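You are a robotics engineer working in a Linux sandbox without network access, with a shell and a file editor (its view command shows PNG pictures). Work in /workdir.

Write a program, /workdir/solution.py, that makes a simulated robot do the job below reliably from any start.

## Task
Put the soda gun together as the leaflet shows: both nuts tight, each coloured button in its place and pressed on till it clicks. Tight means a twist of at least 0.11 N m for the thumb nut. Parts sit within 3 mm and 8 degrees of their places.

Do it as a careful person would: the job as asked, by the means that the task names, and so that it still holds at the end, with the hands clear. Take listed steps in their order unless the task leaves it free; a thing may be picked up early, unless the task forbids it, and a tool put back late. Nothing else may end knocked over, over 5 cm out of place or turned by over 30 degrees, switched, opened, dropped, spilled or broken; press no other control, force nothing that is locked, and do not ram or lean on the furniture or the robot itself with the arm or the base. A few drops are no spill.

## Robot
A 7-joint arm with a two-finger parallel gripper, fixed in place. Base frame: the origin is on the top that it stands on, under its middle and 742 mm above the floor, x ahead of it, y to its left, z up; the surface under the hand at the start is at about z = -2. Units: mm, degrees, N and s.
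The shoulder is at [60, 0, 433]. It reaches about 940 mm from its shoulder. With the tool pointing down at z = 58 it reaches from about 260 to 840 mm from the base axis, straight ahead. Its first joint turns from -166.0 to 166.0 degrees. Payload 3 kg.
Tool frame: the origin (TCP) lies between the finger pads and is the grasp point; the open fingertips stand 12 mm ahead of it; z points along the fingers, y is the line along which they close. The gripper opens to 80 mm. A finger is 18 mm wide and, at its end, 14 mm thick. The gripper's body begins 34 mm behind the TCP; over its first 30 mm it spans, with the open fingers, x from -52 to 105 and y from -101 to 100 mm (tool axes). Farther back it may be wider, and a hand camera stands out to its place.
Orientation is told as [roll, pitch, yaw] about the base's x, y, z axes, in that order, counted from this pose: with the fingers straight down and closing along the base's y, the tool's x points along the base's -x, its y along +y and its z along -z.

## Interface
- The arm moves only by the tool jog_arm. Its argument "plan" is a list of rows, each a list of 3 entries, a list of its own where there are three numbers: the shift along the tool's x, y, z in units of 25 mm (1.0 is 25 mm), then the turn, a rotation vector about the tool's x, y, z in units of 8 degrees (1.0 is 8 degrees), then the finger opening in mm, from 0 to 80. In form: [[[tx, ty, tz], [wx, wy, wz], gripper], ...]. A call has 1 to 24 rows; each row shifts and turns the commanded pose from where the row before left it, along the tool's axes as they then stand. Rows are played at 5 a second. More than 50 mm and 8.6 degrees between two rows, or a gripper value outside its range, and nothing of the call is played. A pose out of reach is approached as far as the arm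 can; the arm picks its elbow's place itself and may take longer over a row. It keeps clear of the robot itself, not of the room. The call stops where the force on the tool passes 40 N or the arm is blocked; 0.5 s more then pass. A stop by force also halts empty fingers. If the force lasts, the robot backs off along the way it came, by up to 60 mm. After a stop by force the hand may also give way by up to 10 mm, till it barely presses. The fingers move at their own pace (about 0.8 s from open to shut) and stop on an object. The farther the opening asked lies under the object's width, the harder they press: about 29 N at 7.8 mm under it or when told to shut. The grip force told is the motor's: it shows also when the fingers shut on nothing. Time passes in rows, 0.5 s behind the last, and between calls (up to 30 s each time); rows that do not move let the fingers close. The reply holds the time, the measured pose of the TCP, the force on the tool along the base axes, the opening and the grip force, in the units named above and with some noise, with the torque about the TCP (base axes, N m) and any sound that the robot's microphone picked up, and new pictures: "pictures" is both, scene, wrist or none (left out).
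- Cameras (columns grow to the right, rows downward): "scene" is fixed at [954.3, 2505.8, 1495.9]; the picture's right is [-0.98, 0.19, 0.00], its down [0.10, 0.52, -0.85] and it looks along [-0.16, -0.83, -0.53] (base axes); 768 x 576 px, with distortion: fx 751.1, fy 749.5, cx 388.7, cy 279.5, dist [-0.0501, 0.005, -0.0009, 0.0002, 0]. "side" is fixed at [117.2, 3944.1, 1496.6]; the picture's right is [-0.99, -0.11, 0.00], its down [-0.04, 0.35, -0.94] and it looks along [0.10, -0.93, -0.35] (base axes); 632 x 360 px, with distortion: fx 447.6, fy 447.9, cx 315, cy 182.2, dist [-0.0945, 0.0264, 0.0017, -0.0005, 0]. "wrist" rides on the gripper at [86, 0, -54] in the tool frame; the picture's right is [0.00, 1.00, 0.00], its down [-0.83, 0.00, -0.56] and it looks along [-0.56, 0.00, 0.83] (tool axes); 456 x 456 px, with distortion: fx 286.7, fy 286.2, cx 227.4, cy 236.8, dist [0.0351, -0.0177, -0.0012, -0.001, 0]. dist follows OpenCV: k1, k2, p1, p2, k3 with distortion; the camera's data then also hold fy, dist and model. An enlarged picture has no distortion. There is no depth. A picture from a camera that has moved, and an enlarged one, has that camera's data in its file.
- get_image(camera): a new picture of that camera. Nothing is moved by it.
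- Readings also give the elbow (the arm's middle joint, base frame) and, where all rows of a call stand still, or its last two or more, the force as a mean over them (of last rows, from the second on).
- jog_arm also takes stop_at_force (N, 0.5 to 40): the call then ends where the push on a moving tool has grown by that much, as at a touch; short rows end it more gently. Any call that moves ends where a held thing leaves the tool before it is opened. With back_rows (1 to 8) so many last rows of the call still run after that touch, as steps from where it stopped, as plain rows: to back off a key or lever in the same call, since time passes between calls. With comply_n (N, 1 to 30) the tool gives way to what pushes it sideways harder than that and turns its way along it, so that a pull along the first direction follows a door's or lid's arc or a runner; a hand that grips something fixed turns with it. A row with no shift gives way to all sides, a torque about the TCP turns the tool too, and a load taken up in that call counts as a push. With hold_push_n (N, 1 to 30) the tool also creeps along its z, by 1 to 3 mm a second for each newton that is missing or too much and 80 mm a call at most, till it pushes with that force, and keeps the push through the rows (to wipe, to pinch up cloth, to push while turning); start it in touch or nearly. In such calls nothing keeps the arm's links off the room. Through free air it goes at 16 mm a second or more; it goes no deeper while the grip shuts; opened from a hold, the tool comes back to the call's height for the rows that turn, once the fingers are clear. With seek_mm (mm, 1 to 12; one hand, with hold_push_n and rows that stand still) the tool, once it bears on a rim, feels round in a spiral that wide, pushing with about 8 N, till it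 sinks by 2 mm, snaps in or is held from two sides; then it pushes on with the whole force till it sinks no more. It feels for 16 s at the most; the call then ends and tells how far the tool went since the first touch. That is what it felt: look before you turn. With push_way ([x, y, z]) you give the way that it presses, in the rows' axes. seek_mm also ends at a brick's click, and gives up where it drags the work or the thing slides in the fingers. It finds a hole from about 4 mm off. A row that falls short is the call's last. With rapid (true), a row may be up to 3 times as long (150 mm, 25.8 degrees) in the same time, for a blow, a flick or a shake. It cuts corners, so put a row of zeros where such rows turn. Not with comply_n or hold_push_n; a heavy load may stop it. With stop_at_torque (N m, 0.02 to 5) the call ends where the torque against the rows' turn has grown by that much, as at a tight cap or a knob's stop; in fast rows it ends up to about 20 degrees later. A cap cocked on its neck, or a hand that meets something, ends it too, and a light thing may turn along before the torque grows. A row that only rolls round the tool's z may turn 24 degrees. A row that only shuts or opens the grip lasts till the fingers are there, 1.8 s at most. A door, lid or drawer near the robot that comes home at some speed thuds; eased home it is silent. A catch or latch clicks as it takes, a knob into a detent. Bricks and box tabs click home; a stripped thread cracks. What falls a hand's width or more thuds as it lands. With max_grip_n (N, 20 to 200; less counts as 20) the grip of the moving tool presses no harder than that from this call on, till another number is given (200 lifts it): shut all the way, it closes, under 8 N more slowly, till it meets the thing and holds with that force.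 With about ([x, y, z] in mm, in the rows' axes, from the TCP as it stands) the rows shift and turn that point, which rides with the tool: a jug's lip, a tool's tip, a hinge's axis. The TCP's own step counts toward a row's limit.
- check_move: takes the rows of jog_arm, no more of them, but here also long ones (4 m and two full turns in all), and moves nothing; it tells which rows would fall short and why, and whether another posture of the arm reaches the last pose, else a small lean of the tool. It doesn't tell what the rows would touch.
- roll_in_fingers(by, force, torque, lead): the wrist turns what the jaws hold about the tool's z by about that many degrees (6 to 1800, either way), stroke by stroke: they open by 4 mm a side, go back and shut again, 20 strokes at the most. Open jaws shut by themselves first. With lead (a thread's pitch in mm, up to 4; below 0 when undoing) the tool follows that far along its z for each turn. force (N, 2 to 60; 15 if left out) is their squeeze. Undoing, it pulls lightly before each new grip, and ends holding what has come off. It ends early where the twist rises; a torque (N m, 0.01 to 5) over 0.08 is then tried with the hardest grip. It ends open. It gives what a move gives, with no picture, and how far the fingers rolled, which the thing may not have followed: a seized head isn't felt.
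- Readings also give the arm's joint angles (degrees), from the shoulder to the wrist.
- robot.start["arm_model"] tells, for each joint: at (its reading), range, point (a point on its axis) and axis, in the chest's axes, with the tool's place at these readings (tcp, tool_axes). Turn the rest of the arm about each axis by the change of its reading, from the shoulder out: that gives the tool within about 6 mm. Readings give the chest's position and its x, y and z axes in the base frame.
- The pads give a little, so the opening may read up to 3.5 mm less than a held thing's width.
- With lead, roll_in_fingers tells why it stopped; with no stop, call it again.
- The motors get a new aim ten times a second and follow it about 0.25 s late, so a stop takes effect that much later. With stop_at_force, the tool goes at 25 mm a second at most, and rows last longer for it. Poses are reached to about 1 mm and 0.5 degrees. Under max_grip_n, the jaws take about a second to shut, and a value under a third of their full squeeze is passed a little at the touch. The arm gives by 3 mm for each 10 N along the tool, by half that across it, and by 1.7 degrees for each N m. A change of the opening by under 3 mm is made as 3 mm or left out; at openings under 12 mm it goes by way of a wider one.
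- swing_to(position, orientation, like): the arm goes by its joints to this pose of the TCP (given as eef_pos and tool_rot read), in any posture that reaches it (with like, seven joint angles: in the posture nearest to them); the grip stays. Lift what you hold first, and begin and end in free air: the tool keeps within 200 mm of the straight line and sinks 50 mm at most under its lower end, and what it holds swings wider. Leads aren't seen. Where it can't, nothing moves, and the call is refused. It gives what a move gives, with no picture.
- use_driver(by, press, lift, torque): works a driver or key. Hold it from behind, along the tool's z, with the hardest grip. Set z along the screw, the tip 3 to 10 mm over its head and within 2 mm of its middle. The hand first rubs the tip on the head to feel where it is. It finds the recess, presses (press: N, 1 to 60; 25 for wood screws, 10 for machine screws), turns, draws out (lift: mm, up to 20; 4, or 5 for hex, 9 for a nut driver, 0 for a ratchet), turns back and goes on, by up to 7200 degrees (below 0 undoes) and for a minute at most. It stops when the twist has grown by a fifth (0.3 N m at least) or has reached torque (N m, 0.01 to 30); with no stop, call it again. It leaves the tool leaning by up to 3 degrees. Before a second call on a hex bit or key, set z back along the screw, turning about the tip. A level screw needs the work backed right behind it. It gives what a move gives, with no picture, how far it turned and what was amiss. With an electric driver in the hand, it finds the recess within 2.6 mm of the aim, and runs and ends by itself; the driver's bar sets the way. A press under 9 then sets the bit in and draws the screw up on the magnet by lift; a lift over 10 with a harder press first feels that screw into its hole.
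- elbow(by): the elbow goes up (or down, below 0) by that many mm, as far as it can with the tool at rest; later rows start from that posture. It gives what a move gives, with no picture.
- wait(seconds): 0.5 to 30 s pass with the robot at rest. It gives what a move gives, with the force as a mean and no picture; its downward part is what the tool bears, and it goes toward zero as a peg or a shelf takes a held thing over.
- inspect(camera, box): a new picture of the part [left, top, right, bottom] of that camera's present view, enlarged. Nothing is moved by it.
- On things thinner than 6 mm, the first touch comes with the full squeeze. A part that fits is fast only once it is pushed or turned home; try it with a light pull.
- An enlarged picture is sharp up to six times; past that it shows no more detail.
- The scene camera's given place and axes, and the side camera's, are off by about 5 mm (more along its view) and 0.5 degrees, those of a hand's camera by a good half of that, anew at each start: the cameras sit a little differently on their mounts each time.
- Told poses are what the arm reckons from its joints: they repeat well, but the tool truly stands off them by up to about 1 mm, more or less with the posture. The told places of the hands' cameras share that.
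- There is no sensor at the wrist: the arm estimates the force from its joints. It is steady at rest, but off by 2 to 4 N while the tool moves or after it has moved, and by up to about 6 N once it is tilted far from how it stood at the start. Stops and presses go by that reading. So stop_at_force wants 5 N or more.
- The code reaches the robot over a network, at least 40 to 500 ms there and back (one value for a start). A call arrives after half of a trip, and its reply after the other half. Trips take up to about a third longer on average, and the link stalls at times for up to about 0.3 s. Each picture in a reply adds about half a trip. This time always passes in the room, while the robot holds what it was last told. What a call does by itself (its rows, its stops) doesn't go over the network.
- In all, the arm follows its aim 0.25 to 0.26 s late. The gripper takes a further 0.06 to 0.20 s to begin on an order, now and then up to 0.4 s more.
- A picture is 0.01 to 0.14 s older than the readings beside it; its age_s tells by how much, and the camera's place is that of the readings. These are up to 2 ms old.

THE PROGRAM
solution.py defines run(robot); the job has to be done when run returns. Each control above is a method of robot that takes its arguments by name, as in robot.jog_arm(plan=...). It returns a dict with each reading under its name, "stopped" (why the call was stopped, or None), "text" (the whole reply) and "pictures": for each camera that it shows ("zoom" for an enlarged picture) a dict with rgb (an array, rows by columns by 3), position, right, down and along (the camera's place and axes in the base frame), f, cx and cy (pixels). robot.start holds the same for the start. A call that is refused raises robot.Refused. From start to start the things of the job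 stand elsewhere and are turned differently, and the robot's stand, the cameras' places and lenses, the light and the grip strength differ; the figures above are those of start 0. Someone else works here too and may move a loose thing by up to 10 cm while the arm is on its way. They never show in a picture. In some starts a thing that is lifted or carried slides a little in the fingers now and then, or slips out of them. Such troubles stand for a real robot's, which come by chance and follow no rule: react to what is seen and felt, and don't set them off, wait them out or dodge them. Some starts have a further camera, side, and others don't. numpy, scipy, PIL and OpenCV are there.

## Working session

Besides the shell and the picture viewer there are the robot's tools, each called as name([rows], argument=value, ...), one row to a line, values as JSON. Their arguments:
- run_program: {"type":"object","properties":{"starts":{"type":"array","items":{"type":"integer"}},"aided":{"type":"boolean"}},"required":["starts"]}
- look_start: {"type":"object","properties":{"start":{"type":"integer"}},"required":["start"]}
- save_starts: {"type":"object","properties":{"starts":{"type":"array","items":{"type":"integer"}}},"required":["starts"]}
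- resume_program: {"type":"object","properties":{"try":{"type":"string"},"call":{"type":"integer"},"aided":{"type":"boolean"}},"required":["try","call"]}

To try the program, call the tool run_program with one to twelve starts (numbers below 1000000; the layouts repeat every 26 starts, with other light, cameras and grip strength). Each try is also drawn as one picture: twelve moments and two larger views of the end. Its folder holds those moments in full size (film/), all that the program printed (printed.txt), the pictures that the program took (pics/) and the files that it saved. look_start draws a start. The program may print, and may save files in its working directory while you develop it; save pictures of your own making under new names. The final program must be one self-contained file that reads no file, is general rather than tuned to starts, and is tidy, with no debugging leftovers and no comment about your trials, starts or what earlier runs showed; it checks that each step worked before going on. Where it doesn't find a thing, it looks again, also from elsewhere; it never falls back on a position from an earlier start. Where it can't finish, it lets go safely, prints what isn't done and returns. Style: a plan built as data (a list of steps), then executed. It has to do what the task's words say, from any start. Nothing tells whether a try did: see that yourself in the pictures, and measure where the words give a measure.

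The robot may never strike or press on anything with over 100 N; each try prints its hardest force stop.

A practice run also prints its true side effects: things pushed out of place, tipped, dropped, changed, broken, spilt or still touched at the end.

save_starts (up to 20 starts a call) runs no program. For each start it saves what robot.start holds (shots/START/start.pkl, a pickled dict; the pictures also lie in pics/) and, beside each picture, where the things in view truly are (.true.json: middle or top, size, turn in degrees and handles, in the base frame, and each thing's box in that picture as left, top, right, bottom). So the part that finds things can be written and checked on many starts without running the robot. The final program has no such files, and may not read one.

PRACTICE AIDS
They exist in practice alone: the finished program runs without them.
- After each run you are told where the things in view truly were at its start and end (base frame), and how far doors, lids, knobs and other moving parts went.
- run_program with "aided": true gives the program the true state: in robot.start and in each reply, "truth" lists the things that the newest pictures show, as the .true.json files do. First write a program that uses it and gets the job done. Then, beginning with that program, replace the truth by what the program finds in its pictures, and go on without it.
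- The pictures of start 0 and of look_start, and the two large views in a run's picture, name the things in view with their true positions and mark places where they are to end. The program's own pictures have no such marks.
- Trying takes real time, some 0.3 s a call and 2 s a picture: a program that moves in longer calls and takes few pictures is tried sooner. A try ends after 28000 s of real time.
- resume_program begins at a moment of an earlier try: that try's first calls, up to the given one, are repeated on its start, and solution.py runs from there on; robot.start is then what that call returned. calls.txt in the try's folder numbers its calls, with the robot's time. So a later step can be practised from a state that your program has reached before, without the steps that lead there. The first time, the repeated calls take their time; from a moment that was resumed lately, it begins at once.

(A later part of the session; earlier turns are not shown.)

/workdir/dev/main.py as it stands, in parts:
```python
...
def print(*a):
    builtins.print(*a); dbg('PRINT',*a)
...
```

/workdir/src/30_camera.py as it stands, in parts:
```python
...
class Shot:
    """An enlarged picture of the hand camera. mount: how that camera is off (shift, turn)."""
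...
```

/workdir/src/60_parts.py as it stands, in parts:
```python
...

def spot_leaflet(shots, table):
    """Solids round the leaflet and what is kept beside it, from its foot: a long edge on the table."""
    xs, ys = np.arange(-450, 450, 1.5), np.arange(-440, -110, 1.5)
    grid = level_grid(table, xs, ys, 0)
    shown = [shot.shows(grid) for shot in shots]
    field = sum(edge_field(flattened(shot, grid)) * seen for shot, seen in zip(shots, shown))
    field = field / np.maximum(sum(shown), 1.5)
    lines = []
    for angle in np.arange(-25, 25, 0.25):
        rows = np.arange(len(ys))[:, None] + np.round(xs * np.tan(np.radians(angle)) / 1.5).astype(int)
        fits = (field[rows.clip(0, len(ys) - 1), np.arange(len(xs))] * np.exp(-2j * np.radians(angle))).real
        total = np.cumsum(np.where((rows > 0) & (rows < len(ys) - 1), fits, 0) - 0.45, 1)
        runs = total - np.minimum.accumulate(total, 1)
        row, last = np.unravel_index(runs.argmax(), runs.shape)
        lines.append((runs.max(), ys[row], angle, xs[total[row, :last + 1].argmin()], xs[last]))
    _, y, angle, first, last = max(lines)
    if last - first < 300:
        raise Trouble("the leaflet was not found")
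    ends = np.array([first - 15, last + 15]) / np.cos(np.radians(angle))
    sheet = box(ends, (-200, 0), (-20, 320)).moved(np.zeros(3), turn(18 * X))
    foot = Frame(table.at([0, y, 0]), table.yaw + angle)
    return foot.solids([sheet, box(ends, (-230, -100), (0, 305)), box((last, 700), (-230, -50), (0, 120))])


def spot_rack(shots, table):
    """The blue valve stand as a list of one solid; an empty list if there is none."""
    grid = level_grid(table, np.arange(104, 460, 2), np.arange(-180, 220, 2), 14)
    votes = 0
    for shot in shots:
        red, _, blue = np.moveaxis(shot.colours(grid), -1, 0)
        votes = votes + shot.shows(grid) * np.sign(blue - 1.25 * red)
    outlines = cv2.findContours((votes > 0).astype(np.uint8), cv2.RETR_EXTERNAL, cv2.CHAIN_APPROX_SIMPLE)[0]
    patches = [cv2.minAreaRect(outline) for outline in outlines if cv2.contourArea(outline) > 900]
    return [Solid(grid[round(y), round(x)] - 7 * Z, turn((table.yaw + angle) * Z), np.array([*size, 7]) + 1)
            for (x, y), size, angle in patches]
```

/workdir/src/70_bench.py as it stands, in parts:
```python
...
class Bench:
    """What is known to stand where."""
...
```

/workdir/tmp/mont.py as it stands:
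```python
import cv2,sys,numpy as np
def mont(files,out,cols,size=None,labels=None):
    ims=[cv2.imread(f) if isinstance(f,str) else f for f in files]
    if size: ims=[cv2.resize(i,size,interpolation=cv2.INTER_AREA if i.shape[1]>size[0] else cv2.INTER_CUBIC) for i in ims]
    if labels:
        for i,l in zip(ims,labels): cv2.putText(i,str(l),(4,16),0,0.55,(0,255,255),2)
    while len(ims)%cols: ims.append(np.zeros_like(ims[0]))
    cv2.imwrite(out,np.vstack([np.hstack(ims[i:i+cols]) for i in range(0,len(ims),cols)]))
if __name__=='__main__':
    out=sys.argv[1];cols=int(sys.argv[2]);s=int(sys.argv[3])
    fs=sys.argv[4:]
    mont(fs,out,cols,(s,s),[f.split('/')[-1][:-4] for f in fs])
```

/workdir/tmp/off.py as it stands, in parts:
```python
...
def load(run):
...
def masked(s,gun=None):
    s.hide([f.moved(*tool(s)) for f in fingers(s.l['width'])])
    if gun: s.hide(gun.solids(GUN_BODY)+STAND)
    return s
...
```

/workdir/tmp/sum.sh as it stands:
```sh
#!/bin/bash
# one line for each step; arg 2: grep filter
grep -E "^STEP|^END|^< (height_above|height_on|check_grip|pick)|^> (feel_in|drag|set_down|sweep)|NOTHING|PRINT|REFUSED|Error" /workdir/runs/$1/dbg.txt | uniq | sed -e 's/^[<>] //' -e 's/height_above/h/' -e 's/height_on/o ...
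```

```bash
cd /workdir && cat dev/main.py dev/hook.py tmp/build.py; cat tmp/v1.py tmp/off.py tmp/s4.py
```

```text
import traceback
STATE={}; SNAP={}
def print(*a):
    builtins.print(*a); dbg('PRINT',*a)
def P(p):
    g=STATE['f'].bench.gun
    return '%s%+d %s s%.2f'%(p.kind.name,p.stance,g.local(p.middle).round(1),p.score)
def pack(p): return dict(p.__dict__,kind=p.kind.name)
def unpack(d): return Part(**dict(d,kind={k.name:k for k in KINDS}[d['kind']]))
def trace(cls,name,after=None):
    f=getattr(cls,name)
    def g(self,*a,**k):
        old=TAG[0]; TAG[0]=name
        dbg('>',name,*[P(x) if isinstance(x,Part) else '' for x in a])
        try: r=f(self,*a,**k)
        finally: TAG[0]=old
        if after: dbg('<',name,after(self,r))
        return r
    setattr(cls,name,g)
def H(s,r=None):
    h=s.pilot.held
    return 'held %s lean %.1f'%(h.middle,upright_tilt(h.axis)) if h else ''
trace(Scout,'sweep',lambda s,r:' | '.join(P(p) for p in sorted(r,key=lambda p:-p.score)[:24] if p.score>0.2))
trace(Scout,'map_furniture'); trace(Scout,'examine',lambda s,r:P(s.bench.loose[-1])+' %s'%s.bench.loose[-1].colour.round() if r else 'NOTHING')
trace(Handler,'pick',H); trace(Handler,'look_again',lambda s,r:P(r)); trace(Handler,'check_grip',H); trace(Handler,'feel_in'); trace(Handler,'set_down'); trace(Handler,'recover')
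trace(Handler,'height_above',lambda s,r:'%.1f'%r); trace(Fitter,'height_on',lambda s,r:'%.1f s%.2f'%(r,STATE['best'].score))
if hasattr(Handler,'drag'): trace(Handler,'drag')
_refine=refine
def refine(part,shots,*a):
    r=_refine(part,shots,*a)
    if TAG[0] in('look_again','check_grip','height_on') or TAG[0]=='examine' and r.score>0.3:
        dbg('  refine',len(shots),P(r),'d',r.middle-part.middle)
    if TAG[0] in('look_again','check_grip','height_on') and LOG: LOG[-1].setdefault('parts',[]).append((pack(part),pack(r)))
    return r
_likeliest=likeliest
def likeliest(parts):
    r=STATE['best']=_likeliest(parts)
    if TAG[0]=='height_on': LOG[-1].setdefault('parts',[]).append((pack(r),pack(r)))
    return r
_carry=carry_out
def carry_out(step,f,sb):
    STATE['f']=f; n=f.arm.robot.n
    if f.bench:
        b=f.bench
        SNAP[n]=dict(step=step.name,mount=f.arm.mount,gun=(b.gun.origin,b.gun.yaw),fur=[s.__dict__ for s in b.furniture],low=[s.__dict__ for s in b.low_things],loose=[pack(p) for p in b.loose],fitted=[pack(p) for p in b.fitted])
    if RESUME and not STATE.get('on'):
        if step.name!=RESUME['step']: return True
        STATE['on']=1; R=RESUME; f.arm.mount=R['mount']; b=f.bench=Bench(Frame(*R['gun'])); b.furniture=[Solid(**s) for s in R['fur']]; b.low_things=[Solid(**s) for s in R['low']]
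        b.loose=[unpack(p) for p in R['loose']]; b.fitted=[unpack(p) for p in R['fitted']]
        f.pilot=Pilot(f.arm,b); f.scout=Scout(f.pilot); f.handler=Handler(f.pilot,f.scout)
    if STOP and STOP in step.name: return False
    dbg('STEP',step.name,'call',n,'real %.0f'%(time.time()-T0)); TAG[0]=step.name
    return _carry(step,f,sb)
_run=run
def run(robot):
    try: _run(Spy(robot))
    except Exception as e:
        dbg(traceback.format_exc()); print('CRASH',repr(e))
    f=STATE['f']; dbg('END real %.0f'%(time.time()-T0))
    save(snap=SNAP,**(dict(mount=f.arm.mount,gun=(f.bench.gun.origin,f.bench.gun.yaw)) if f.bench else {}))

import pickle, time, builtins
np.set_printoptions(precision=2, suppress=True, linewidth=200, legacy='1.25')
LOG=[]; TAG=['']; T0=time.time()
def dbg(*a):
    with open('dbg.txt','a') as f: builtins.print(*a,file=f)
class Spy:
    def __init__(s,robot):
        s.r=robot; s.start=robot.start; s.Refused=robot.Refused; s.last=robot.start; s.n=0; s.truth={}
        if 'wrist' not in (robot.start.get('pictures') or {}):
            s.start=dict(robot.start,pictures=robot.get_image(camera='wrist')['pictures'])
    def __getattr__(s,name):
        def call(**k):
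            s.n+=1
            try: r=getattr(s.r,name)(**k)
            except s.Refused as e:
                dbg('   #%d'%s.n,'REFUSED',name,{a:b for a,b in k.items() if a!='plan'},e); raise
            if 'eef_pos' in r:
                s.last=r
                ex=[l[:330] for l in r['text'].split('\n') if l.split(':')[0] not in ('t','eef_pos','tool_rot','ft_force','torque','width','gripper_force','joint angles','elbow','chest position','chest axes','mean force',"joints allow a turn about the tool's z of")]
                dbg('   #%d'%s.n,r['t'],name if name!='jog_arm' else 'jog%d g%g'%(len(k['plan']),k['plan'][-1][2]),{a:(np.round(b,1).tolist() if a!='like' else np.round(b).astype(int).tolist()) for a,b in k.items() if a not in('plan','orientation')} or '',r['eef_pos'],r['tool_rot'],'F',r['ft_force'],'Tz',r['torque'][2],'w',r['width'],r['gripper_force'],'q',[int(q) for q in r['joint angles']],*ex)
            elif name=='check_move': dbg('   #%d'%s.n,'check',r['text'][:200])
            for kind,v in (r.get('pictures') or {}).items():
                l=dict(v,rgb=cv2.imencode('.png',v['rgb'])[1],kind=kind,tag=TAG[0],p=np.array(s.last['eef_pos']),rot=s.last['tool_rot'],q=s.last['joint angles'],width=s.last['width'],truth=r.get('truth'),call=s.n)
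                LOG.append(l); dbg('   #%d'%s.n,'pic',len(LOG)-1,TAG[0])
            return r
        return call
def save(**extra):
    pickle.dump(LOG,open('log.pkl','wb')); pickle.dump(extra,open('extra.pkl','wb'))
"""build.py [stop=..] [resume=RUN:stepname] [tries=N] [extra=file]"""
import sys,glob,pickle,base64
o=dict(a.split('=',1) for a in sys.argv[1:])
s=''.join(open(f).read() for f in sorted(glob.glob('/workdir/src/*.py')))+open('/workdir/dev/hook.py').read()+open('/workdir/dev/main.py').read()
s+='STOP=%r\n'%o.get('stop')
if 'resume' in o:
    run,step=o['resume'].split(':'); S=pickle.load(open('/workdir/runs/%s/extra.pkl'%run,'rb'))['snap']
    n=[k for k,v in S.items() if step in v['step']][0]; print('resume call',n,S[n]['step'])
    s+='import base64\nRESUME=pickle.loads(base64.b64decode(%r))\n'%base64.b64encode(pickle.dumps(S[n]))
else: s+='RESUME=None\n'
if 'tries' in o: s+='TRIES=%s\n'%o['tries']
if 'extra' in o: s+=open(o['extra']).read()
open('/workdir/solution.py','w').write(s); compile(s,'solution.py','exec')
"""v1.py RUN idx,idx,... [cols] [w]: pictures with the best logged fit"""
exec(open('/workdir/tmp/off.py').read())
def unpack(d): return Part(**dict(d,kind={k.name:k for k in KINDS}[d['kind']]))
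S,ex,gun=load(sys.argv[1]); ims=[]; I=eval('list(np.r_[%s])'%sys.argv[2])
for i in I:
    s=S[i]; im=bgr(s)
    if s.l.get('parts') and len(sys.argv)<6:
        p=max((unpack(r) for _,r in s.l['parts']),key=lambda p:p.score); dots(im,s,p.edges(s.eye)[0][::2])
    ims.append(im)
w=int(sys.argv[4]) if len(sys.argv)>4 else 300
mont(ims,'tmp/a.png',int(sys.argv[3]) if len(sys.argv)>3 else 5,(w,w),['%d %s'%(i,S[i].tag[:14]) for i in I])
import sys,glob,pickle,time
sys.path.insert(0,'/workdir/tmp')
from mont import mont
for f in sorted(glob.glob('/workdir/src/*.py')): exec(compile(open(f).read(),f,'exec'))
np.set_printoptions(precision=2, suppress=True, linewidth=200, legacy='1.25')
def load(run):
    if '/' not in run: run='/workdir/runs/'+run
    L=pickle.load(open(run+'/log.pkl','rb')); ex=pickle.load(open(run+'/extra.pkl','rb'))
    S=[]
    for l in L:
        if l['rgb'].ndim<3: l['rgb']=cv2.imdecode(l['rgb'],1)
        s=Shot(l,ex.get('mount',np.zeros(6))); s.l=l; s.tag=l['tag']; S.append(s)
    truth={}
    for l in L:
        for t in l['truth'] or []: truth[(t['name'],)+tuple(t['centre'])]=t
    ex['truth']=list(truth.values())
    return S,ex,Frame(*ex['gun']) if 'gun' in ex else None
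def ortho(s,o,ax,ay,xr,yr,k):
    A,B=np.meshgrid(np.arange(xr[0],xr[1],1/k),np.arange(yr[1],yr[0],-1/k))
    P=o+A[...,None]*ax+B[...,None]*ay
    return (sample(s.rgb,s.pixels(P))*s.shows(P,0)[...,None])[...,::-1].astype(np.uint8).copy()
def bgr(s,k=1): return cv2.resize(s.l['rgb'][...,::-1].copy(),None,fx=k,fy=k,interpolation=cv2.INTER_CUBIC)
def dots(im,s,P,k=1,c=(0,255,0),r=1):
    for u in s.pixels(np.asarray(P).reshape(-1,3)):
        if abs(u).max()<5000: cv2.circle(im,tuple(np.round(((u+.5)*k-.5)*8).astype(int).tolist()),int(r*8),c,-1,cv2.LINE_AA,3)
    return im
RUNS={int(r.split('start')[1]):r for r in glob.glob('/workdir/runs/009_*')+glob.glob('/workdir/runs/010_*')+['/workdir/runs/008_start11'] if not r.endswith('start1')}
def grid(im,xr,yr,k,step=20):
    for x in range(int(np.ceil(xr[0]/step))*step,xr[1],step):
        u=int((x-xr[0])*k); im[::4,u]=(0,255,255); cv2.putText(im,str(x),(u+1,10),0,0.33,(0,255,0),1)
    for y in range(int(np.ceil((yr[0]+1)/step))*step,yr[1],step):
        v=int((yr[1]-y)*k); im[v,::4]=(0,255,255); cv2.putText(im,str(y),(1,v-1),0,0.33,(0,255,0),1)
    return im
def tool(s):
    return s.l['p'],Rotation.from_euler('xyz',s.l['rot'],degrees=True).as_matrix()@FINGERS_DOWN
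def masked(s,gun=None):
    s.hide([f.moved(*tool(s)) for f in fingers(s.l['width'])])
    if gun: s.hide(gun.solids(GUN_BODY)+STAND)
    return s
def small(ex): return [t for t in ex['truth'] if t['name'] in('valve','thumb nut') or t['name'].endswith(' button')]
exec(open('/workdir/tmp/off.py').read())
for run in sys.argv[1:]:
    S,ex,gun=load(run); bench=Bench(gun); table=bench.table; print(ex['mount'],gun)
    W=[masked(s,gun) for s in S if s.tag in('wide','map_furniture')]; bench.furniture=spot_leaflet(W,table); bench.low_things+=spot_rack(W,table)
    T=[masked(s,gun) for s in S if s.tag in ('tile','sweep')]
    tr=small(ex)+[t for t in ex['truth'] if t['name']=='button plate']; C=np.array([t['centre'] for t in tr]); G=[]; t0=time.time()
    for i,tile in enumerate(TILES):
        G+=recognise([T[i],T[23-i]],Frame(table.at(tile),table.yaw),(118,93),KINDS,bench.obstacles())
    K=[]; out=[]
    for g in sorted(G,key=lambda p:-p.score):
        if g.score<0.22 or clearance(g.middle,[s for k in K for s in k.solids])<=0: continue
        d=norm(C[:,:2]-g.middle[:2],axis=1); j=d.argmin()
        if d[j]<4: K.append(g)
        out.append('%s%+d %.2f %s'%(g.kind.name[0],g.stance,g.score,('=%s %.0f'%(tr[j]['name'][:3],d[j])) if d[j]<20 else 'X(%d,%d)'%tuple(gun.local(g.middle)[:2])))
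    print('%.0fs'%(time.time()-t0),len(G),' | '.join(out[:32]))
```

```bash
cd /workdir && tmp/sum.sh 026_start15 . 900
```

```text
 find gun #0;
 valve 1 #40;sweep ;pk [-0.16 0. 13.72] 0.0;cg [ 0.07 -0.21 13.42] 0.6;h 7.2;on -0.0 s0.71;
 valve 2 #238;pk [-3.21 0. 14.77] 15.2;cg [-3.37 0.36 14.62] 14.7;h 8.2;on 0.7 s0.67;
 valve 3 #257;pk [ 0.23 0. 14.19] 0.0;cg [ 0.95 0.19 13.79] 1.2;h 7.5;on 0.3 s0.68;
 valve 4 #277;pk [ 6.55 0. 15. ] -27.9;cg [ 8. -0.19 14.24] -28.0;h 9.3;on 0.6 s0.65;
 valve 5 #297;pk [-0.11 0. 13.8 ] 0.2;cg [-0.03 0.01 13.6 ] -0.0;h 7.7;on 0.9 s0.71;
 valve 6 #319;pk [-8.65 0. 12.16] 74.9; #331 REFUSED swing_to {'position': [478.39291761977904, 215.7759603269074, 149.98729174640727], 'orientation': [-1.07020951449209; #333 REFUSED swing_to {'position': [478.62806341387517, 216.99393556708696, 189.9873484545729], 'orientation': [8.344785186654648; #334 REFUSED swing_to {'position': [479.0202344523398, 218.17084674289512, 149.9872919391845], 'orientation': [-7.230815247244514;cg [-3.28 -0.29 20. ] 50.0;PRINT valve 6: valve has turned in fingers;cg [-3.26 -0.1 20.06] 48.1;set_down;pk [-11.68 0. 6.5 ] 105.0;PRINT valve 6: no clear way was found;cg [-11.53 -0.34 6.54] 104.8;set_down;pk [-8.36 0. 11.84] 74.8;cg [-8.44 -0.06 11.46] 75.5;h 8.7;on 2.4 s0.64;
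 button plate #403;pk [0.23 0. 9.56] -0.1;cg [ 1.75 -0.1 9.06] -0.2;h 0.6;on 1.7 s0.44;
 thumb nut 1 #424;pk [-0.43 0. 12.69] -0.1;cg [-0.2 -0.12 12.69] 1.0;h 5.2;on 4.8 s0.44;
 run down thumb nut 1 #444;on 4.8 s0.44;on 3.5 s0.52;on 1.7 s0.47;on 0.0 s0.40;
 tighten thumb nut 1 #470;
 thumb nut 2 #492;pk [ 0.22 0. 12.93] -0.2;cg [ 0.11 -0.23 12.83] 1.0;h 5.6;on 4.8 s0.32;
 run down thumb nut 2 #512;on 4.8 s0.32;on 3.5 s0.42;on 1.7 s0.37;on 0.0 s0.37;on 0.9 s0.42;on 0.0 s0.38;on 0.0 s0.41;PRINT run down thumb nut 2: nut does not go down;on 0.0 s0.35;on 0.8 s0.40;on 0.9 s0.56;on 0.0 s0.39;
 tighten thumb nut 2 #606;
 yellow button #628;pk [-5.38 0. 10.66] 38.0;cg [-5.06 -0.29 10.27] 37.9;h 1.8;on 7.8 s0.62;PRINT yellow button: button is not on its seat;on 7.8 s0.62;sweep ;examine NOTHING;sweep ;examine NOTHING;PRINT yellow button: button was not found;on 1.9 s0.62;
 press yellow button home #887;on -0.0 s0.61;
 orange button #895;pk [-0.13 0. 8.95] 0.0;cg [ 0.73 -0.37 8.85] -0.6;h 1.6;on 2.6 s0.62;
 press orange button home #915;on 0.9 s0.60;
 blue button #923;pk [-5.8 0. 9.43] 44.9;cg [-5.99 0.29 9.39] 45.9;h 1.7;on 4.9 s0.49;PRINT blue button: button is not on its seat;on 4.9 s0.50;sweep ;examine NOTHING;pk [0.51 0. 9.07] -0.1;cg [ 0.17 -0.11 9.08] -0.7;h 14.3;feel_in;h 12.8;PRINT blue button: button did not go on;cg [-1. -0.19 8.9 ] -0.1;set_down;on 0.9 s0.68;
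 press blue button home #1082;on -0.9 s0.65;
 red button #1090;pk [0.31 0. 8.69] -0.1;cg [-0.64 -0.32 8.49] -0.1;h 1.2;on 0.9 s0.68;
 press red button home #1110;on 0.9 s0.60;
 white button #1118;drag button+0 [ -1.3 38.7 -60.7] s0.41;PRINT white button: no clear way was found;drag button+0 [ -1.3 38.7 -60.7] s0.41;PRINT white button: no clear way was found;drag button+0 [ -1.3 38.7 -60.7] s0.41;PRINT white button: no clear way was found;drag button+0 [ -1.3 38.7 -60.7] s0.41;PRINT white button: no clear way was found;PRINT Not done: white button; press white button home; put on green button; press green button home; take hand away;END;
```

```bash
cd /workdir && grep -nE "^< (examine|sweep)" runs/026_start15/dbg.txt | cut -c1-700; grep -n "roll_in" runs/026_start15/dbg.txt | cut -c1-80,190-520
```

```text
125:< sweep button+1 [-160.8  122.4  -63.7] s0.70 | button+1 [-24.7 147.8 -64.2] s0.66 | button+1 [-24.7 147.8 -64.2] s0.66 | button plate+1 [ 135.5 -117.3  -53.2] s0.66 | button plate+1 [ 135.4 -117.3  -53.2] s0.65 | button+1 [-75.2 129.3 -64.1] s0.64 | button+1 [-52.9 -87.5 -63.3] s0.64 | button+1 [-24.8 148.2 -63.9] s0.64 | button+1 [-108.2  -74.1  -63.2] s0.63 | button+1 [-159.9  122.4  -63.8] s0.63 | button+1 [-74.2 129.2 -63.9] s0.63 | thumb nut+1 [  -2.3 -163.   -60.6] s0.62 | thumb nut+1 [-158.7 -135.8  -60.1] s0.61 | button+1 [-395.1   51.9  -63.4] s0.58 | thumb nut+1 [-160.4  124.1  -63. ] s0.57 | button+1 [-395.2   52.   -63.5] s0.57 | valve+1 [-105.3 -119.4  -51.4] s0.57 | thumb 
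137:< examine button+1 [-160.6  122.1  -63.2] s0.71 [151. 149. 173.]
149:< examine button+1 [-24.6 148.  -63.8] s0.68 [43. 96. 69.]
163:< examine button plate+1 [ 135.2 -117.2  -53.2] s0.76 [201. 181. 184.]
176:< examine button+1 [-75.1 129.4 -63.8] s0.63 [122.  41.  36.]
192:< examine button+1 [-53.2 -87.6 -63.2] s0.65 [138.  70.  21.]
206:< examine button+1 [-108.8  -74.1  -63.6] s0.72 [159. 129.  38.]
220:< examine thumb nut+1 [  -2.3 -163.4  -60.2] s0.60 [195. 175. 171.]
232:< examine thumb nut+1 [-158.9 -136.1  -60.1] s0.61 [177. 183. 188.]
244:< examine button+1 [-395.3   51.5  -63.4] s0.65 [ 33.  50. 126.]
256:< examine valve+1 [-105.7 -119.2  -51.5] s0.63 [130. 125. 137.]
268:< examine valve+1 [325.4 -30.2 -51.9] s0.58 [126. 123. 130.]
279:< examine valve+1 [222.9 121.6 -51.5] s0.60 [137. 128. 134.]
291:< examine valve+1 [ 257.4 -151.4  -51.9] s0.58 [143. 136. 148.]
304:< examine valve+0 [125.9 -15.3 -63.7] s0.57 [174. 164. 177.]
318:< examine valve+1 [ 69.2  68.  -48.9] s0.52 [121. 118. 132.]
553:< examine valve+0 [ -7.1 241.  -63.6] s0.60 [197. 186. 198.]
596:< examine valve+0 [  0.3 240.1 -63.8] s0.61 [199. 186. 197.]
991:< sweep 
1073:< sweep button+1 [ 42.4  41.  -64.7] s0.35 | button+1 [  8.6  41.2 -64.5] s0.33 | button+0 [-415.   305.5  -62.1] s0.29 | button+0 [-73.  112.3 -62.4] s0.27 | button+0 [-92.9   2.9 -62. ] s0.24 | button+0 [-83.7 113.4 -61.1] s0.23 | button+0 [-202.  -115.6  -61.8] s0.21 | button+0 [-467.1  108.6  -61.3] s0.20
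1082:< examine NOTHING
1091:< examine NOTHING
1099:< examine NOTHING
1108:< examine NOTHING
1191:< sweep button+0 [ 61.1  49.  -61.9] s0.29 | button+1 [ -2.6  44.9 -64. ] s0.29 | button+0 [ 61.   65.6 -61.8] s0.29 | button+0 [-92.4   0.5 -62.1] s0.27 | button+0 [-390.3   65.7  -62.4] s0.27 | button+0 [-408.6   56.8  -63.1] s0.22
1200:< examine NOTHING
1208:< examine NOTHING
1217:< examine NOTHING
1225:< examine NOTHING
1234:< examine NOTHING
1353:< sweep 
1435:< sweep button+0 [-415.5  305.7  -61.8] s0.31 | button+0 [ -2.5  64.5 -62.8] s0.28 | button+0 [-91.8  -2.1 -62.2] s0.27 | button+0 [-206.2 -113.6  -59.8] s0.26 | button+0 [ 236.4 -209.4  -60.7] s0.23 | button+0 [-85.9 115.4 -62.8] s0.22 | button+0 [-213.7 -108.5  -62.1] s0.22 | button+0 [-71.8 111.9 -63.7] s0.21
1445:< examine NOTHING
1456:< examine button+0 [ -1.3  38.7 -60.7] s0.41 [123.  62.  50.]
711:   #451 714.0 roll_in_fingers {'by': 900, 'lead': 0.8, 'torque': 0.2} [555.4rolled: 900.0 strokes: 7
721:   #459 782.1 roll_in_fingers {'by': 900, 'lead': 0.8, 'torque': 0.2} [555.3s rolled: 900.0 strokes: 7
731:   #467 839.4 roll_in_fingers {'by': 900, 'lead': 0.8, 'torque': 0.2} [555.3gers rolled: 489.0 strokes: 7 stopped: the twist at the wrist rose to the torque asked for
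758:   #491 924.9 roll_in_fingers {'by': 360, 'torque': 0.1} [554.9, 264.3, 91.80 strokes: 6 stopped: the twist at the wrist rose to the torque asked for
804:   #519 1022.6 roll_in_fingers {'by': 900, 'lead': 0.8, 'torque': 0.2} [476.s rolled: 900.0 strokes: 7
814:   #527 1090.8 roll_in_fingers {'by': 900, 'lead': 0.8, 'torque': 0.2} [476.rs rolled: 900.0 strokes: 7
824:   #535 1173.0 roll_in_fingers {'by': 900, 'lead': 0.8, 'torque': 0.2} [476.ngers rolled: 600.0 strokes: 10
834:   #543 1244.1 roll_in_fingers {'by': 900, 'lead': 0.8, 'torque': 0.2} [476.ers rolled: 620.0 strokes: 8
844:   #551 1321.8 roll_in_fingers {'by': 900, 'lead': 0.8, 'torque': 0.2} [477.gers rolled: 710.0 strokes: 9
854:   #559 1390.7 roll_in_fingers {'by': 900, 'lead': 0.8, 'torque': 0.2} [476.s rolled: 530.0 strokes: 8
864:   #567 1468.0 roll_in_fingers {'by': 900, 'lead': 0.8, 'torque': 0.2} [476.rs rolled: 648.0 strokes: 9
874:   #575 1520.8 roll_in_fingers {'by': 900, 'lead': 0.8, 'torque': 0.2} [477.fingers rolled: 240.0 strokes: 6 stopped: the twist at the wrist rose to the torque asked for
887:   #584 1607.8 roll_in_fingers {'by': 900, 'lead': 0.8, 'torque': 0.2} [476.ngers rolled: 890.0 strokes: 9
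897:   #592 1687.2 roll_in_fingers {'by': 900, 'lead': 0.8, 'torque': 0.2} [476.fingers rolled: 651.0 strokes: 9
910:   #603 1750.8 roll_in_fingers {'by': 900, 'lead': 0.8, 'torque': 0.2} [477.gers rolled: 304.0 strokes: 7 stopped: the twist at the wrist rose to the torque asked for
937:   #627 1806.0 roll_in_fingers {'by': 360, 'torque': 0.1} [476.7, 184.8, 91.7.0 strokes: 2 stopped: the twist at the wrist rose to the torque asked for
```

```bash
cd /workdir && ls runs/026_start15 runs/026_start15/film; for s in 7 10 23; do echo == $s; tmp/sum.sh 026_start$s "PRINT|feel|drag" 900; done
```

```text
runs/026_start15:
calls.txt
dbg.txt
extra.pkl
film
film.png
log.pkl
pics
printed.txt
solution.py

runs/026_start15/film:
00_0s.png
01_55s.png
02_110s.png
03_157s.png
04_283s.png
05_436s.png
06_714s.png
07_1091s.png
08_1392s.png
09_1693s.png
10_2084s.png
11_2550s.png
== 7
 find gun #0;PRINT find gun: leaflet was not found;
 valve 3 #350;pk [ 0.22 0. 14.3 ] -0.2;cg [ 0.52 0.07 14.11] 0.6;h 17.3;feel_in;h 0.3;on -0.0 s0.61;
 blue button #648;pk [0.32 0. 7.97] -0.1;cg [0.49 0.65 9.22] 19.8;PRINT blue button: button has turned in fingers;cg [0.68 0.57 9.22] 16.4;set_down;pk [0.06 0. 8.75] 0.0;cg [-0.17 0.55 8.65] -0.4;h 1.2;on 1.7 s0.63;
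 take hand away #787;PRINT The soda gun is put together.;END;

== 10
 valve 3 #271;pk [-3.34 0. 15.75] 14.8;cg [-1.62 -0.28 15.9 ] 16.0;h 19.3;feel_in;h 1.9;on -0.5 s0.65;
 valve 5 #312;pk [-0.12 0. 14.29] 0.1;cg [-0.74 -0.29 14.39] -0.6;h 16.1;feel_in;h -0.6;on 0.0 s0.61;
 valve 6 #334;pk [ 0.31 0. 14.5 ] 0.1;PRINT valve 6: held thing left tool; commanded pose is now measured one;examine NOTHING;sweep ;pk [-8.33 0. 11.98] 75.1;cg [-9.25 -0.39 15.63] 68.6;h 15.9;feel_in;h -1.5;on -2.6 s0.61;
 orange button #589;drag button+1 [-158.9 -54.5 -63.5] s0.60;PRINT orange button: button had to be drawn clear first;pk [-6.66 0. 10.02] 44.9;cg [-5.52 -0.32 9.18] 44.6;h 2.7;on 7.1 s0.52;PRINT orange button: button is not on its seat;on 3.5 s0.52;
 green button #725;pk [ 2.45 0. 10.2 ] -15.0;PRINT green button: no clear way was found;cg [ 3.39 -0.25 9.95] -15.7;set_down;pk [0.23 0. 8.61] 0.0;cg [ 0.44 -0.38 8.51] -0.7;h 1.5;on 1.7 s0.44;
 take hand away #779;PRINT The soda gun is put together.;END;

== 23
 valve 5 #310;pk [-5.15 0. 15.02] 61.9;cg [-3.02 0.08 14.62] 48.5;PRINT valve 5: valve has turned in fingers;cg [-2.97 0.08 14.71] 48.9;set_down;pk [ 0.16 0. 14.05] 0.0;cg [ 0.44 -0.23 13.65] 1.0;h 7.2;on -0.0 s0.67;
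 button plate #385;pk [-0.1 0. 9.47] 0.1;cg [ 2.04 -0.03 9.17] -0.8;h 19.3;feel_in;h 0.8;on -1.6 s0.48;
 yellow button #569;PRINT yellow button: button is no longer where it was;examine NOTHING;sweep ;pk [ 2.31 0. 10.25] -15.2;cg [ 2.79 -0.34 10.02] -14.9;h 1.1;on 0.7 s0.66;
 take hand away #761;PRINT The soda gun is put together.;END;
```

```bash
cd /workdir && grep "roll_in" runs/026_start15/dbg.txt | sed -e 's/\[[^]]*\]//g' | cut -c1-420 | sed -n 3,12p; for s in 7 10 23; do echo; grep "roll_in" runs/026_start$s/dbg.txt | sed -e 's/\[[^]]*\]//g' -e 's/roll_in_fingers//' | cut -c1-220; done;  for s in 7 10 15 23; do grep -m1 "jog2 g0" runs/026_start$s/dbg.txt | sed -e 's/\[[^]]*\]//g'; done
```

```text
   #467 839.4 roll_in_fingers {'by': 900, 'lead': 0.8, 'torque': 0.2}   F  Tz -0.04 w 28.1 0.0 q  fingers rolled: 489.0 strokes: 7 stopped: the twist at the wrist rose to the torque asked for
   #491 924.9 roll_in_fingers {'by': 360, 'torque': 0.1}   F  Tz 0.06 w 28.3 0.1 q  fingers rolled: 127.0 strokes: 6 stopped: the twist at the wrist rose to the torque asked for
   #519 1022.6 roll_in_fingers {'by': 900, 'lead': 0.8, 'torque': 0.2}   F  Tz -0.03 w 28.8 0.0 q  fingers rolled: 900.0 strokes: 7
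   #527 1090.8 roll_in_fingers {'by': 900, 'lead': 0.8, 'torque': 0.2}   F  Tz -0.08 w 28.6 0.1 q  fingers rolled: 900.0 strokes: 7
   #535 1173.0 roll_in_fingers {'by': 900, 'lead': 0.8, 'torque': 0.2}   F  Tz -0.02 w 28.6 0.1 q  fingers rolled: 600.0 strokes: 10
   #543 1244.1 roll_in_fingers {'by': 900, 'lead': 0.8, 'torque': 0.2}   F  Tz -0.05 w 28.6 0.0 q  fingers rolled: 620.0 strokes: 8
   #551 1321.8 roll_in_fingers {'by': 900, 'lead': 0.8, 'torque': 0.2}   F  Tz 0.04 w 28.6 0.0 q  fingers rolled: 710.0 strokes: 9
   #559 1390.7 roll_in_fingers {'by': 900, 'lead': 0.8, 'torque': 0.2}   F  Tz 0.05 w 28.6 0.2 q  fingers rolled: 530.0 strokes: 8
   #567 1468.0 roll_in_fingers {'by': 900, 'lead': 0.8, 'torque': 0.2}   F  Tz 0.09 w 28.6 0.0 q  fingers rolled: 648.0 strokes: 9
   #575 1520.8 roll_in_fingers {'by': 900, 'lead': 0.8, 'torque': 0.2}   F  Tz 0.06 w 28.1 0.1 q  fingers rolled: 240.0 strokes: 6 stopped: the twist at the wrist rose to the torque asked for

   #480 708.8  {'by': 900, 'lead': 0.8, 'torque': 0.2}   F  Tz -0.1 w 28.6 0.0 q  fingers rolled: 900.0 strokes: 7
   #488 776.6  {'by': 900, 'lead': 0.8, 'torque': 0.2}   F  Tz -0.23 w 28.4 0.1 q  fingers rolled: 900.0 strokes: 7
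   #496 828.1  {'by': 900, 'lead': 0.8, 'torque': 0.2}   F  Tz -0.46 w 28.2 0.0 q  fingers rolled: 344.0 strokes: 6 stopped: the twist at the wrist rose to the torque asked for
   #520 881.8  {'by': 360, 'torque': 0.1}   F  Tz -0.38 w 28.6 0.0 q  fingers rolled: 11.0 strokes: 2 stopped: the twist at the wrist rose to the torque asked for
   #548 984.4  {'by': 900, 'lead': 0.8, 'torque': 0.2}   F  Tz -0.27 w 28.6 0.1 q  fingers rolled: 900.0 strokes: 7
   #556 1051.5  {'by': 900, 'lead': 0.8, 'torque': 0.2}   F  Tz -0.18 w 28.6 0.1 q  fingers rolled: 900.0 strokes: 7
   #564 1094.0  {'by': 900, 'lead': 0.8, 'torque': 0.2}   F  Tz -0.18 w 28.6 0.1 q  fingers rolled: 354.0 strokes: 5 stopped: the twist at the wrist rose to the torque asked for
   #588 1150.5  {'by': 360, 'torque': 0.1}   F  Tz -0.19 w 28.6 0.1 q  fingers rolled: 17.0 strokes: 2 stopped: the twist at the wrist rose to the torque asked for

   #436 770.9  {'by': 900, 'lead': 0.8, 'torque': 0.2}   F  Tz 0.1 w 28.5 0.1 q  fingers rolled: 900.0 strokes: 6
   #445 838.0  {'by': 900, 'lead': 0.8, 'torque': 0.2}   F  Tz 0.05 w 28.5 0.0 q  fingers rolled: 900.0 strokes: 6
   #453 914.4  {'by': 900, 'lead': 0.8, 'torque': 0.2}   F  Tz -0.02 w 28.5 0.0 q  fingers rolled: 900.0 strokes: 8
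   #461 935.6  {'by': 900, 'lead': 0.8, 'torque': 0.2}   F  Tz 0.01 w 28.3 0.0 q  fingers rolled: 9.0 strokes: 2 stopped: the twist at the wrist rose to the torque asked for
   #485 1030.9  {'by': 360, 'torque': 0.1}   F  Tz 0.08 w 28.3 0.0 q  fingers rolled: 310.0 strokes: 7 stopped: the twist at the wrist rose to the torque asked for
   #513 1130.2  {'by': 900, 'lead': 0.8, 'torque': 0.2}   F  Tz 0.12 w 28.5 0.2 q  fingers rolled: 900.0 strokes: 7
   #521 1198.0  {'by': 900, 'lead': 0.8, 'torque': 0.2}   F  Tz 0.17 w 28.5 0.1 q  fingers rolled: 900.0 strokes: 7
   #529 1279.4  {'by': 900, 'lead': 0.8, 'torque': 0.2}   F  Tz 0.03 w 28.5 0.0 q  fingers rolled: 761.0 strokes: 9
   #537 1313.8  {'by': 900, 'lead': 0.8, 'torque': 0.2}   F  Tz 0.11 w 28.1 0.0 q  fingers rolled: 60.0 strokes: 3 stopped: the twist at the wrist rose to the torque asked for
   #561 1372.5  {'by': 360, 'torque': 0.1}   F  Tz 0.08 w 28.5 0.0 q  fingers rolled: 18.0 strokes: 2 stopped: the twist at the wrist rose to the torque asked for

   #432 684.4  {'by': 900, 'lead': 0.8, 'torque': 0.2}   F  Tz -0.04 w 29.0 0.0 q  fingers rolled: 900.0 strokes: 7
   #440 752.3  {'by': 900, 'lead': 0.8, 'torque': 0.2}   F  Tz -0.15 w 28.9 0.1 q  fingers rolled: 900.0 strokes: 7
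   #448 819.3  {'by': 900, 'lead': 0.8, 'torque': 0.2}   F  Tz 0.11 w 28.5 0.1 q  fingers rolled: 544.0 strokes: 9
   #456 878.5  {'by': 900, 'lead': 0.8, 'torque': 0.2}   F  Tz -0.1 w 28.3 0.0 q  fingers rolled: 472.0 strokes: 5 stopped: the twist at the wrist rose to the torque asked for
   #480 962.8  {'by': 360, 'torque': 0.1}   F  Tz -0.02 w 28.3 0.0 q  fingers rolled: 176.0 strokes: 6 stopped: the twist at the wrist rose to the torque asked for
   #509 1055.2  {'by': 900, 'lead': 0.8, 'torque': 0.2}   F  Tz -0.04 w 27.6 0.0 q  fingers rolled: 900.0 strokes: 7
   #517 1121.6  {'by': 900, 'lead': 0.8, 'torque': 0.2}   F  Tz -0.02 w 28.5 0.1 q  fingers rolled: 900.0 strokes: 7
   #525 1190.9  {'by': 900, 'lead': 0.8, 'torque': 0.2}   F  Tz 0.11 w 28.2 0.1 q  fingers rolled: 658.0 strokes: 8
   #533 1260.6  {'by': 900, 'lead': 0.8, 'torque': 0.2}   F  Tz 0.05 w 28.5 0.1 q  fingers rolled: 720.0 strokes: 9
   #544 1301.0  {'by': 900, 'lead': 0.8, 'torque': 0.2}   F  Tz 0.03 w 28.3 0.2 q  fingers rolled: 93.0 strokes: 4 stopped: the twist at the wrist rose to the torque asked for
   #568 1383.2  {'by': 360, 'torque': 0.1}   F  Tz 0.02 w 28.3 0.1 q  fingers rolled: 141.0 strokes: 6 stopped: the twist at the wrist rose to the torque asked for
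   #319 426.8 jog2 g0    F  Tz -0.23 w 8.8 39.0 q 
   #239 396.3 jog2 g0    F  Tz 0.01 w 8.7 33.6 q 
   #227 329.4 jog2 g0    F  Tz 0.08 w 9.0 29.8 q 
   #236 345.4 jog2 g0    F  Tz 0.03 w 9.1 27.9 q 
```

```bash
cd /workdir && sed -n 1,60p runs/026_start7/dbg.txt | cut -c1-50 | grep -E "pic|PRINT|STEP|>" | tr '\n' ' '; grep -nE "map_furn|PRINT" runs/026_start7/dbg.txt | head -20
```

```text
STEP find the gun call 0 real 0    #4 pic 0 find the gun    #7 pic 1 find the gun    #10 pic 2 find the gun    #13 pic 3 find the gun    #16 pic 4 find the gun    #19 pic 5 find the gun    #22 pic 6 find the gun    #25 pic 7 find the gun    #28 pic 8 find the gun    #31 pic 9 find the gun > map_furniture    #34 pic 10 map_furniture    #37 pic 11 map_furniture    #40 pic 12 map_furniture PRINT find the gun: the leaflet was not found > recover    #45 pic 13 find the gun    #49 pic 14 find the gun    #52 pic 15 find the gun    #55 pic 16 find the gun 33:> map_furniture
36:   #34 pic 10 map_furniture
39:   #37 pic 11 map_furniture
42:   #40 pic 12 map_furniture
43:PRINT find the gun: the leaflet was not found
81:> map_furniture
84:   #79 pic 24 map_furniture
87:   #82 pic 25 map_furniture
90:   #85 pic 26 map_furniture
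91:PRINT find the gun: the leaflet was not found
129:> map_furniture
132:   #124 pic 38 map_furniture
135:   #127 pic 39 map_furniture
138:   #130 pic 40 map_furniture
956:PRINT put on the blue button: the button has turned in the fingers
1170:PRINT The soda gun is put together.
```

```bash
cd /workdir && python3 tmp/v1.py 026_start7 10:13,24:27,38:41 3 400 x; grep -E "REFUSED" runs/026_start*/dbg.txt | sed -e 's/\([0-9]\.[0-9]\)[0-9]*/\1/g' | cut -c1-420 | head
```

```text
runs/026_start15/dbg.txt:   #331 REFUSED swing_to {'position': [478.3, 215.7, 149.9], 'orientation': [-1.0e-06, 74.9, 172.8], 'like': [60.7, 31.0, -14.9, 145.6, -125.0, 66.2, 1.0]} it found no way there; nothing moved
runs/026_start15/dbg.txt:   #333 REFUSED swing_to {'position': [478.6, 216.9, 189.9], 'orientation': [8.3e-07, 74.8, 165.3], 'like': [63.6, 24.2, -17.1, 146.3, -114.4, 64.1, -6.6]} it found no way there; nothing moved
runs/026_start15/dbg.txt:   #334 REFUSED swing_to {'position': [479.0, 218.1, 149.9], 'orientation': [-7.2e-07, 74.9, 157.8], 'like': [37.6, 32.3, 9.2, 140.5, -110.3, 76.7, -9.0]} it found no way there; nothing moved
runs/026_start23/dbg.txt:   #733 REFUSED swing_to {'position': [180.2, 157.2, 65.1], 'orientation': [7.0e-06, 44.9, 30.0], 'like': [33.4, 30.9, 9.2, 155.1, 7.4, 38.5, 5.5]} it found no way there; nothing moved
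runs/026_start3/dbg.txt:   #440 REFUSED swing_to {'position': [331.4, -107.8, 459.2], 'orientation': [-6.3e-15, 1.2e-14, 104.9], 'like': [-21.6, -49.5, 0.0, 156.7, 0.0, 72.8, -126.6]} it found no way there; nothing moved
runs/026_start3/dbg.txt:   #875 REFUSED swing_to {'position': [331.4, -107.8, 459.2], 'orientation': [-6.3e-15, 1.2e-14, 104.9], 'like': [-21.6, -49.5, 0.0, 156.7, 0.0, 72.8, -126.6]} it found no way there; nothing moved
runs/026_start3/dbg.txt:   #1709 REFUSED swing_to {'position': [331.4, -107.8, 459.2], 'orientation': [-6.3e-15, 1.2e-14, 104.9], 'like': [-21.6, -49.5, 0.0, 156.7, 0.0, 72.8, -126.6]} it found no way there; nothing moved
```

View /workdir/tmp/a.png

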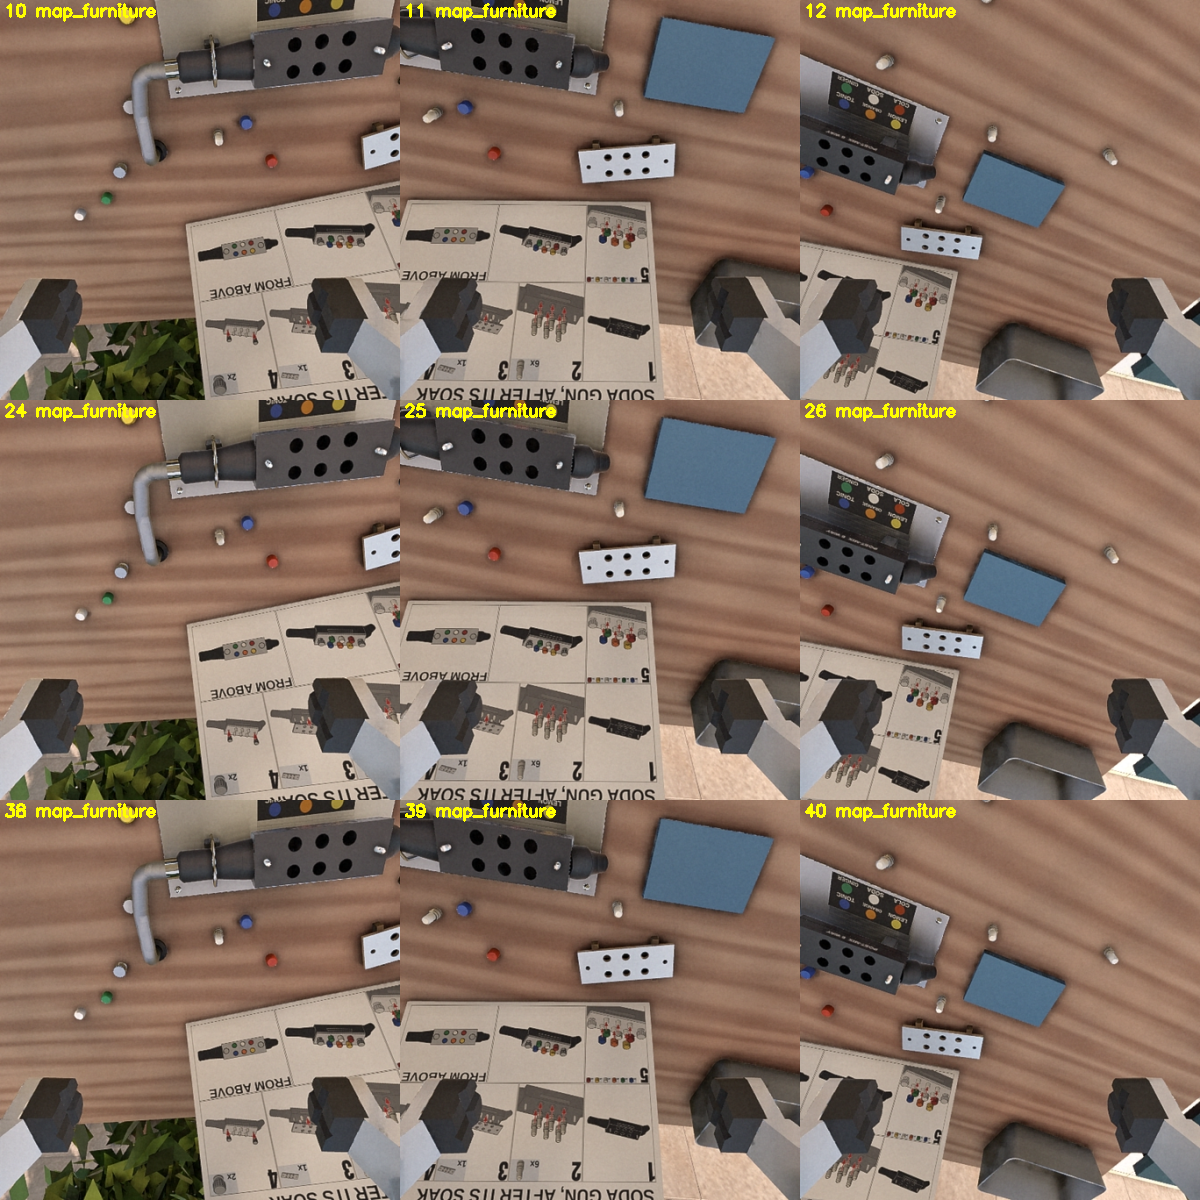

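```bash
cd /workdir && cat > tmp/lf.py <<'E'
exec(open('/workdir/tmp/off.py').read())
import inspect,re
src=open('/workdir/src/60_parts.py').read(); f=src[src.index('def spot_leaflet'):src.index('def spot_rack')]
f=f[:f.index('    _, y, angle, first')]+'    return max(lines),field\n'; exec(f)
ims=[]
for run in sys.argv[1:]:
    S,ex,gun=load(run); table=Bench(gun).table
    W=[masked(s,gun) for s in S if s.tag in('wide','map_furniture')]
    for k in range(0,len(W),3):
        r,field=spot_leaflet(W[k:k+3],table); print(run[-12:],np.round(r,1)); ims.append((np.clip(field.real,0,1)*255).astype(np.uint8))
cv2.imwrite('tmp/a.png',np.vstack(ims[:5]))
E
python3 tmp/lf.py 026_start7 026_start3 026_start10 026_start15 026_start17 026_start23
```

```text
bash:  4841 Killed                     python3 tmp/lf.py 026_start7 026_start3 026_start10 026_start15 026_start17 026_start23
```

View /workdir/tmp/a.png

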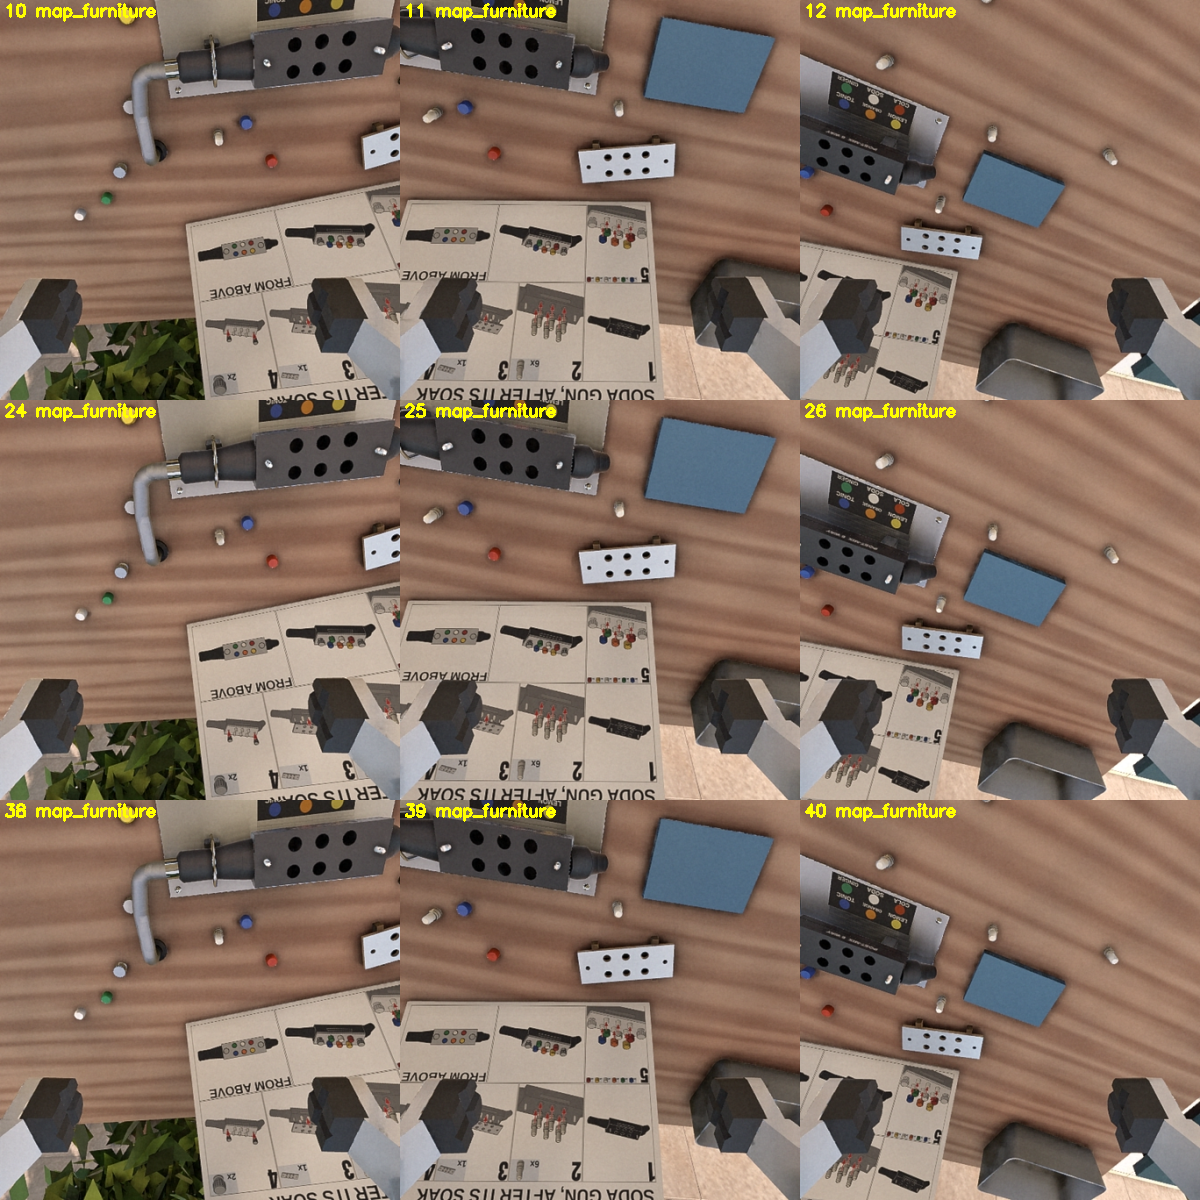

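```bash
cd /workdir && python3 - <<'E'
s=open('tmp/off.py').read()
old=s[s.index("    S=[]\n"):s.index("    truth={}")]
s=s.replace(old,"    S=[Lazy(l,ex.get('mount',np.zeros(6))) for l in L]\n")
s=s.replace("def load(run):","""class Lazy(Shot):
    def __init__(s,l,mount): s.tag=l['tag']; s._l=l; s._m=mount
    def __getattr__(s,k):
        if 'l' in s.__dict__: raise AttributeError(k)
        l=s.l=dict(s._l)
        if l['rgb'].ndim<3: l['rgb']=cv2.imdecode(l['rgb'],1)
        Shot.__init__(s,l,s._m); return getattr(s,k)
def load(run):""")
open('tmp/off.py','w').write(s)
E
free -m | head -2; df -h /workdir | tail -1; python3 tmp/lf.py 026_start7 026_start3 026_start10 026_start15 026_start17 026_start23
```

```text
               total        used        free      shared  buff/cache   available
Mem:            3984         264        3807          13          74        3720
/dev/vda        252G  3.7G   78G   5% /
026_start7 [  41.5 -230.     8.8 -181.5  129. ]
026_start7 [  48.6 -230.     8.8 -180.   127.5]
026_start7 [  47.9 -230.     8.8 -181.5  138. ]
026_start3 [  82.5 -234.5    3.5 -217.5  214.5]
026_start10 [  42.2 -284.    -6.5 -279.    93. ]
026_start15 [  94.5 -242.     5.5 -175.5  252. ]
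026_start17 [  68.6 -275.    -4.5 -291.   115.5]
026_start23 [  71.3 -260.     1.5 -192.   234. ]
```

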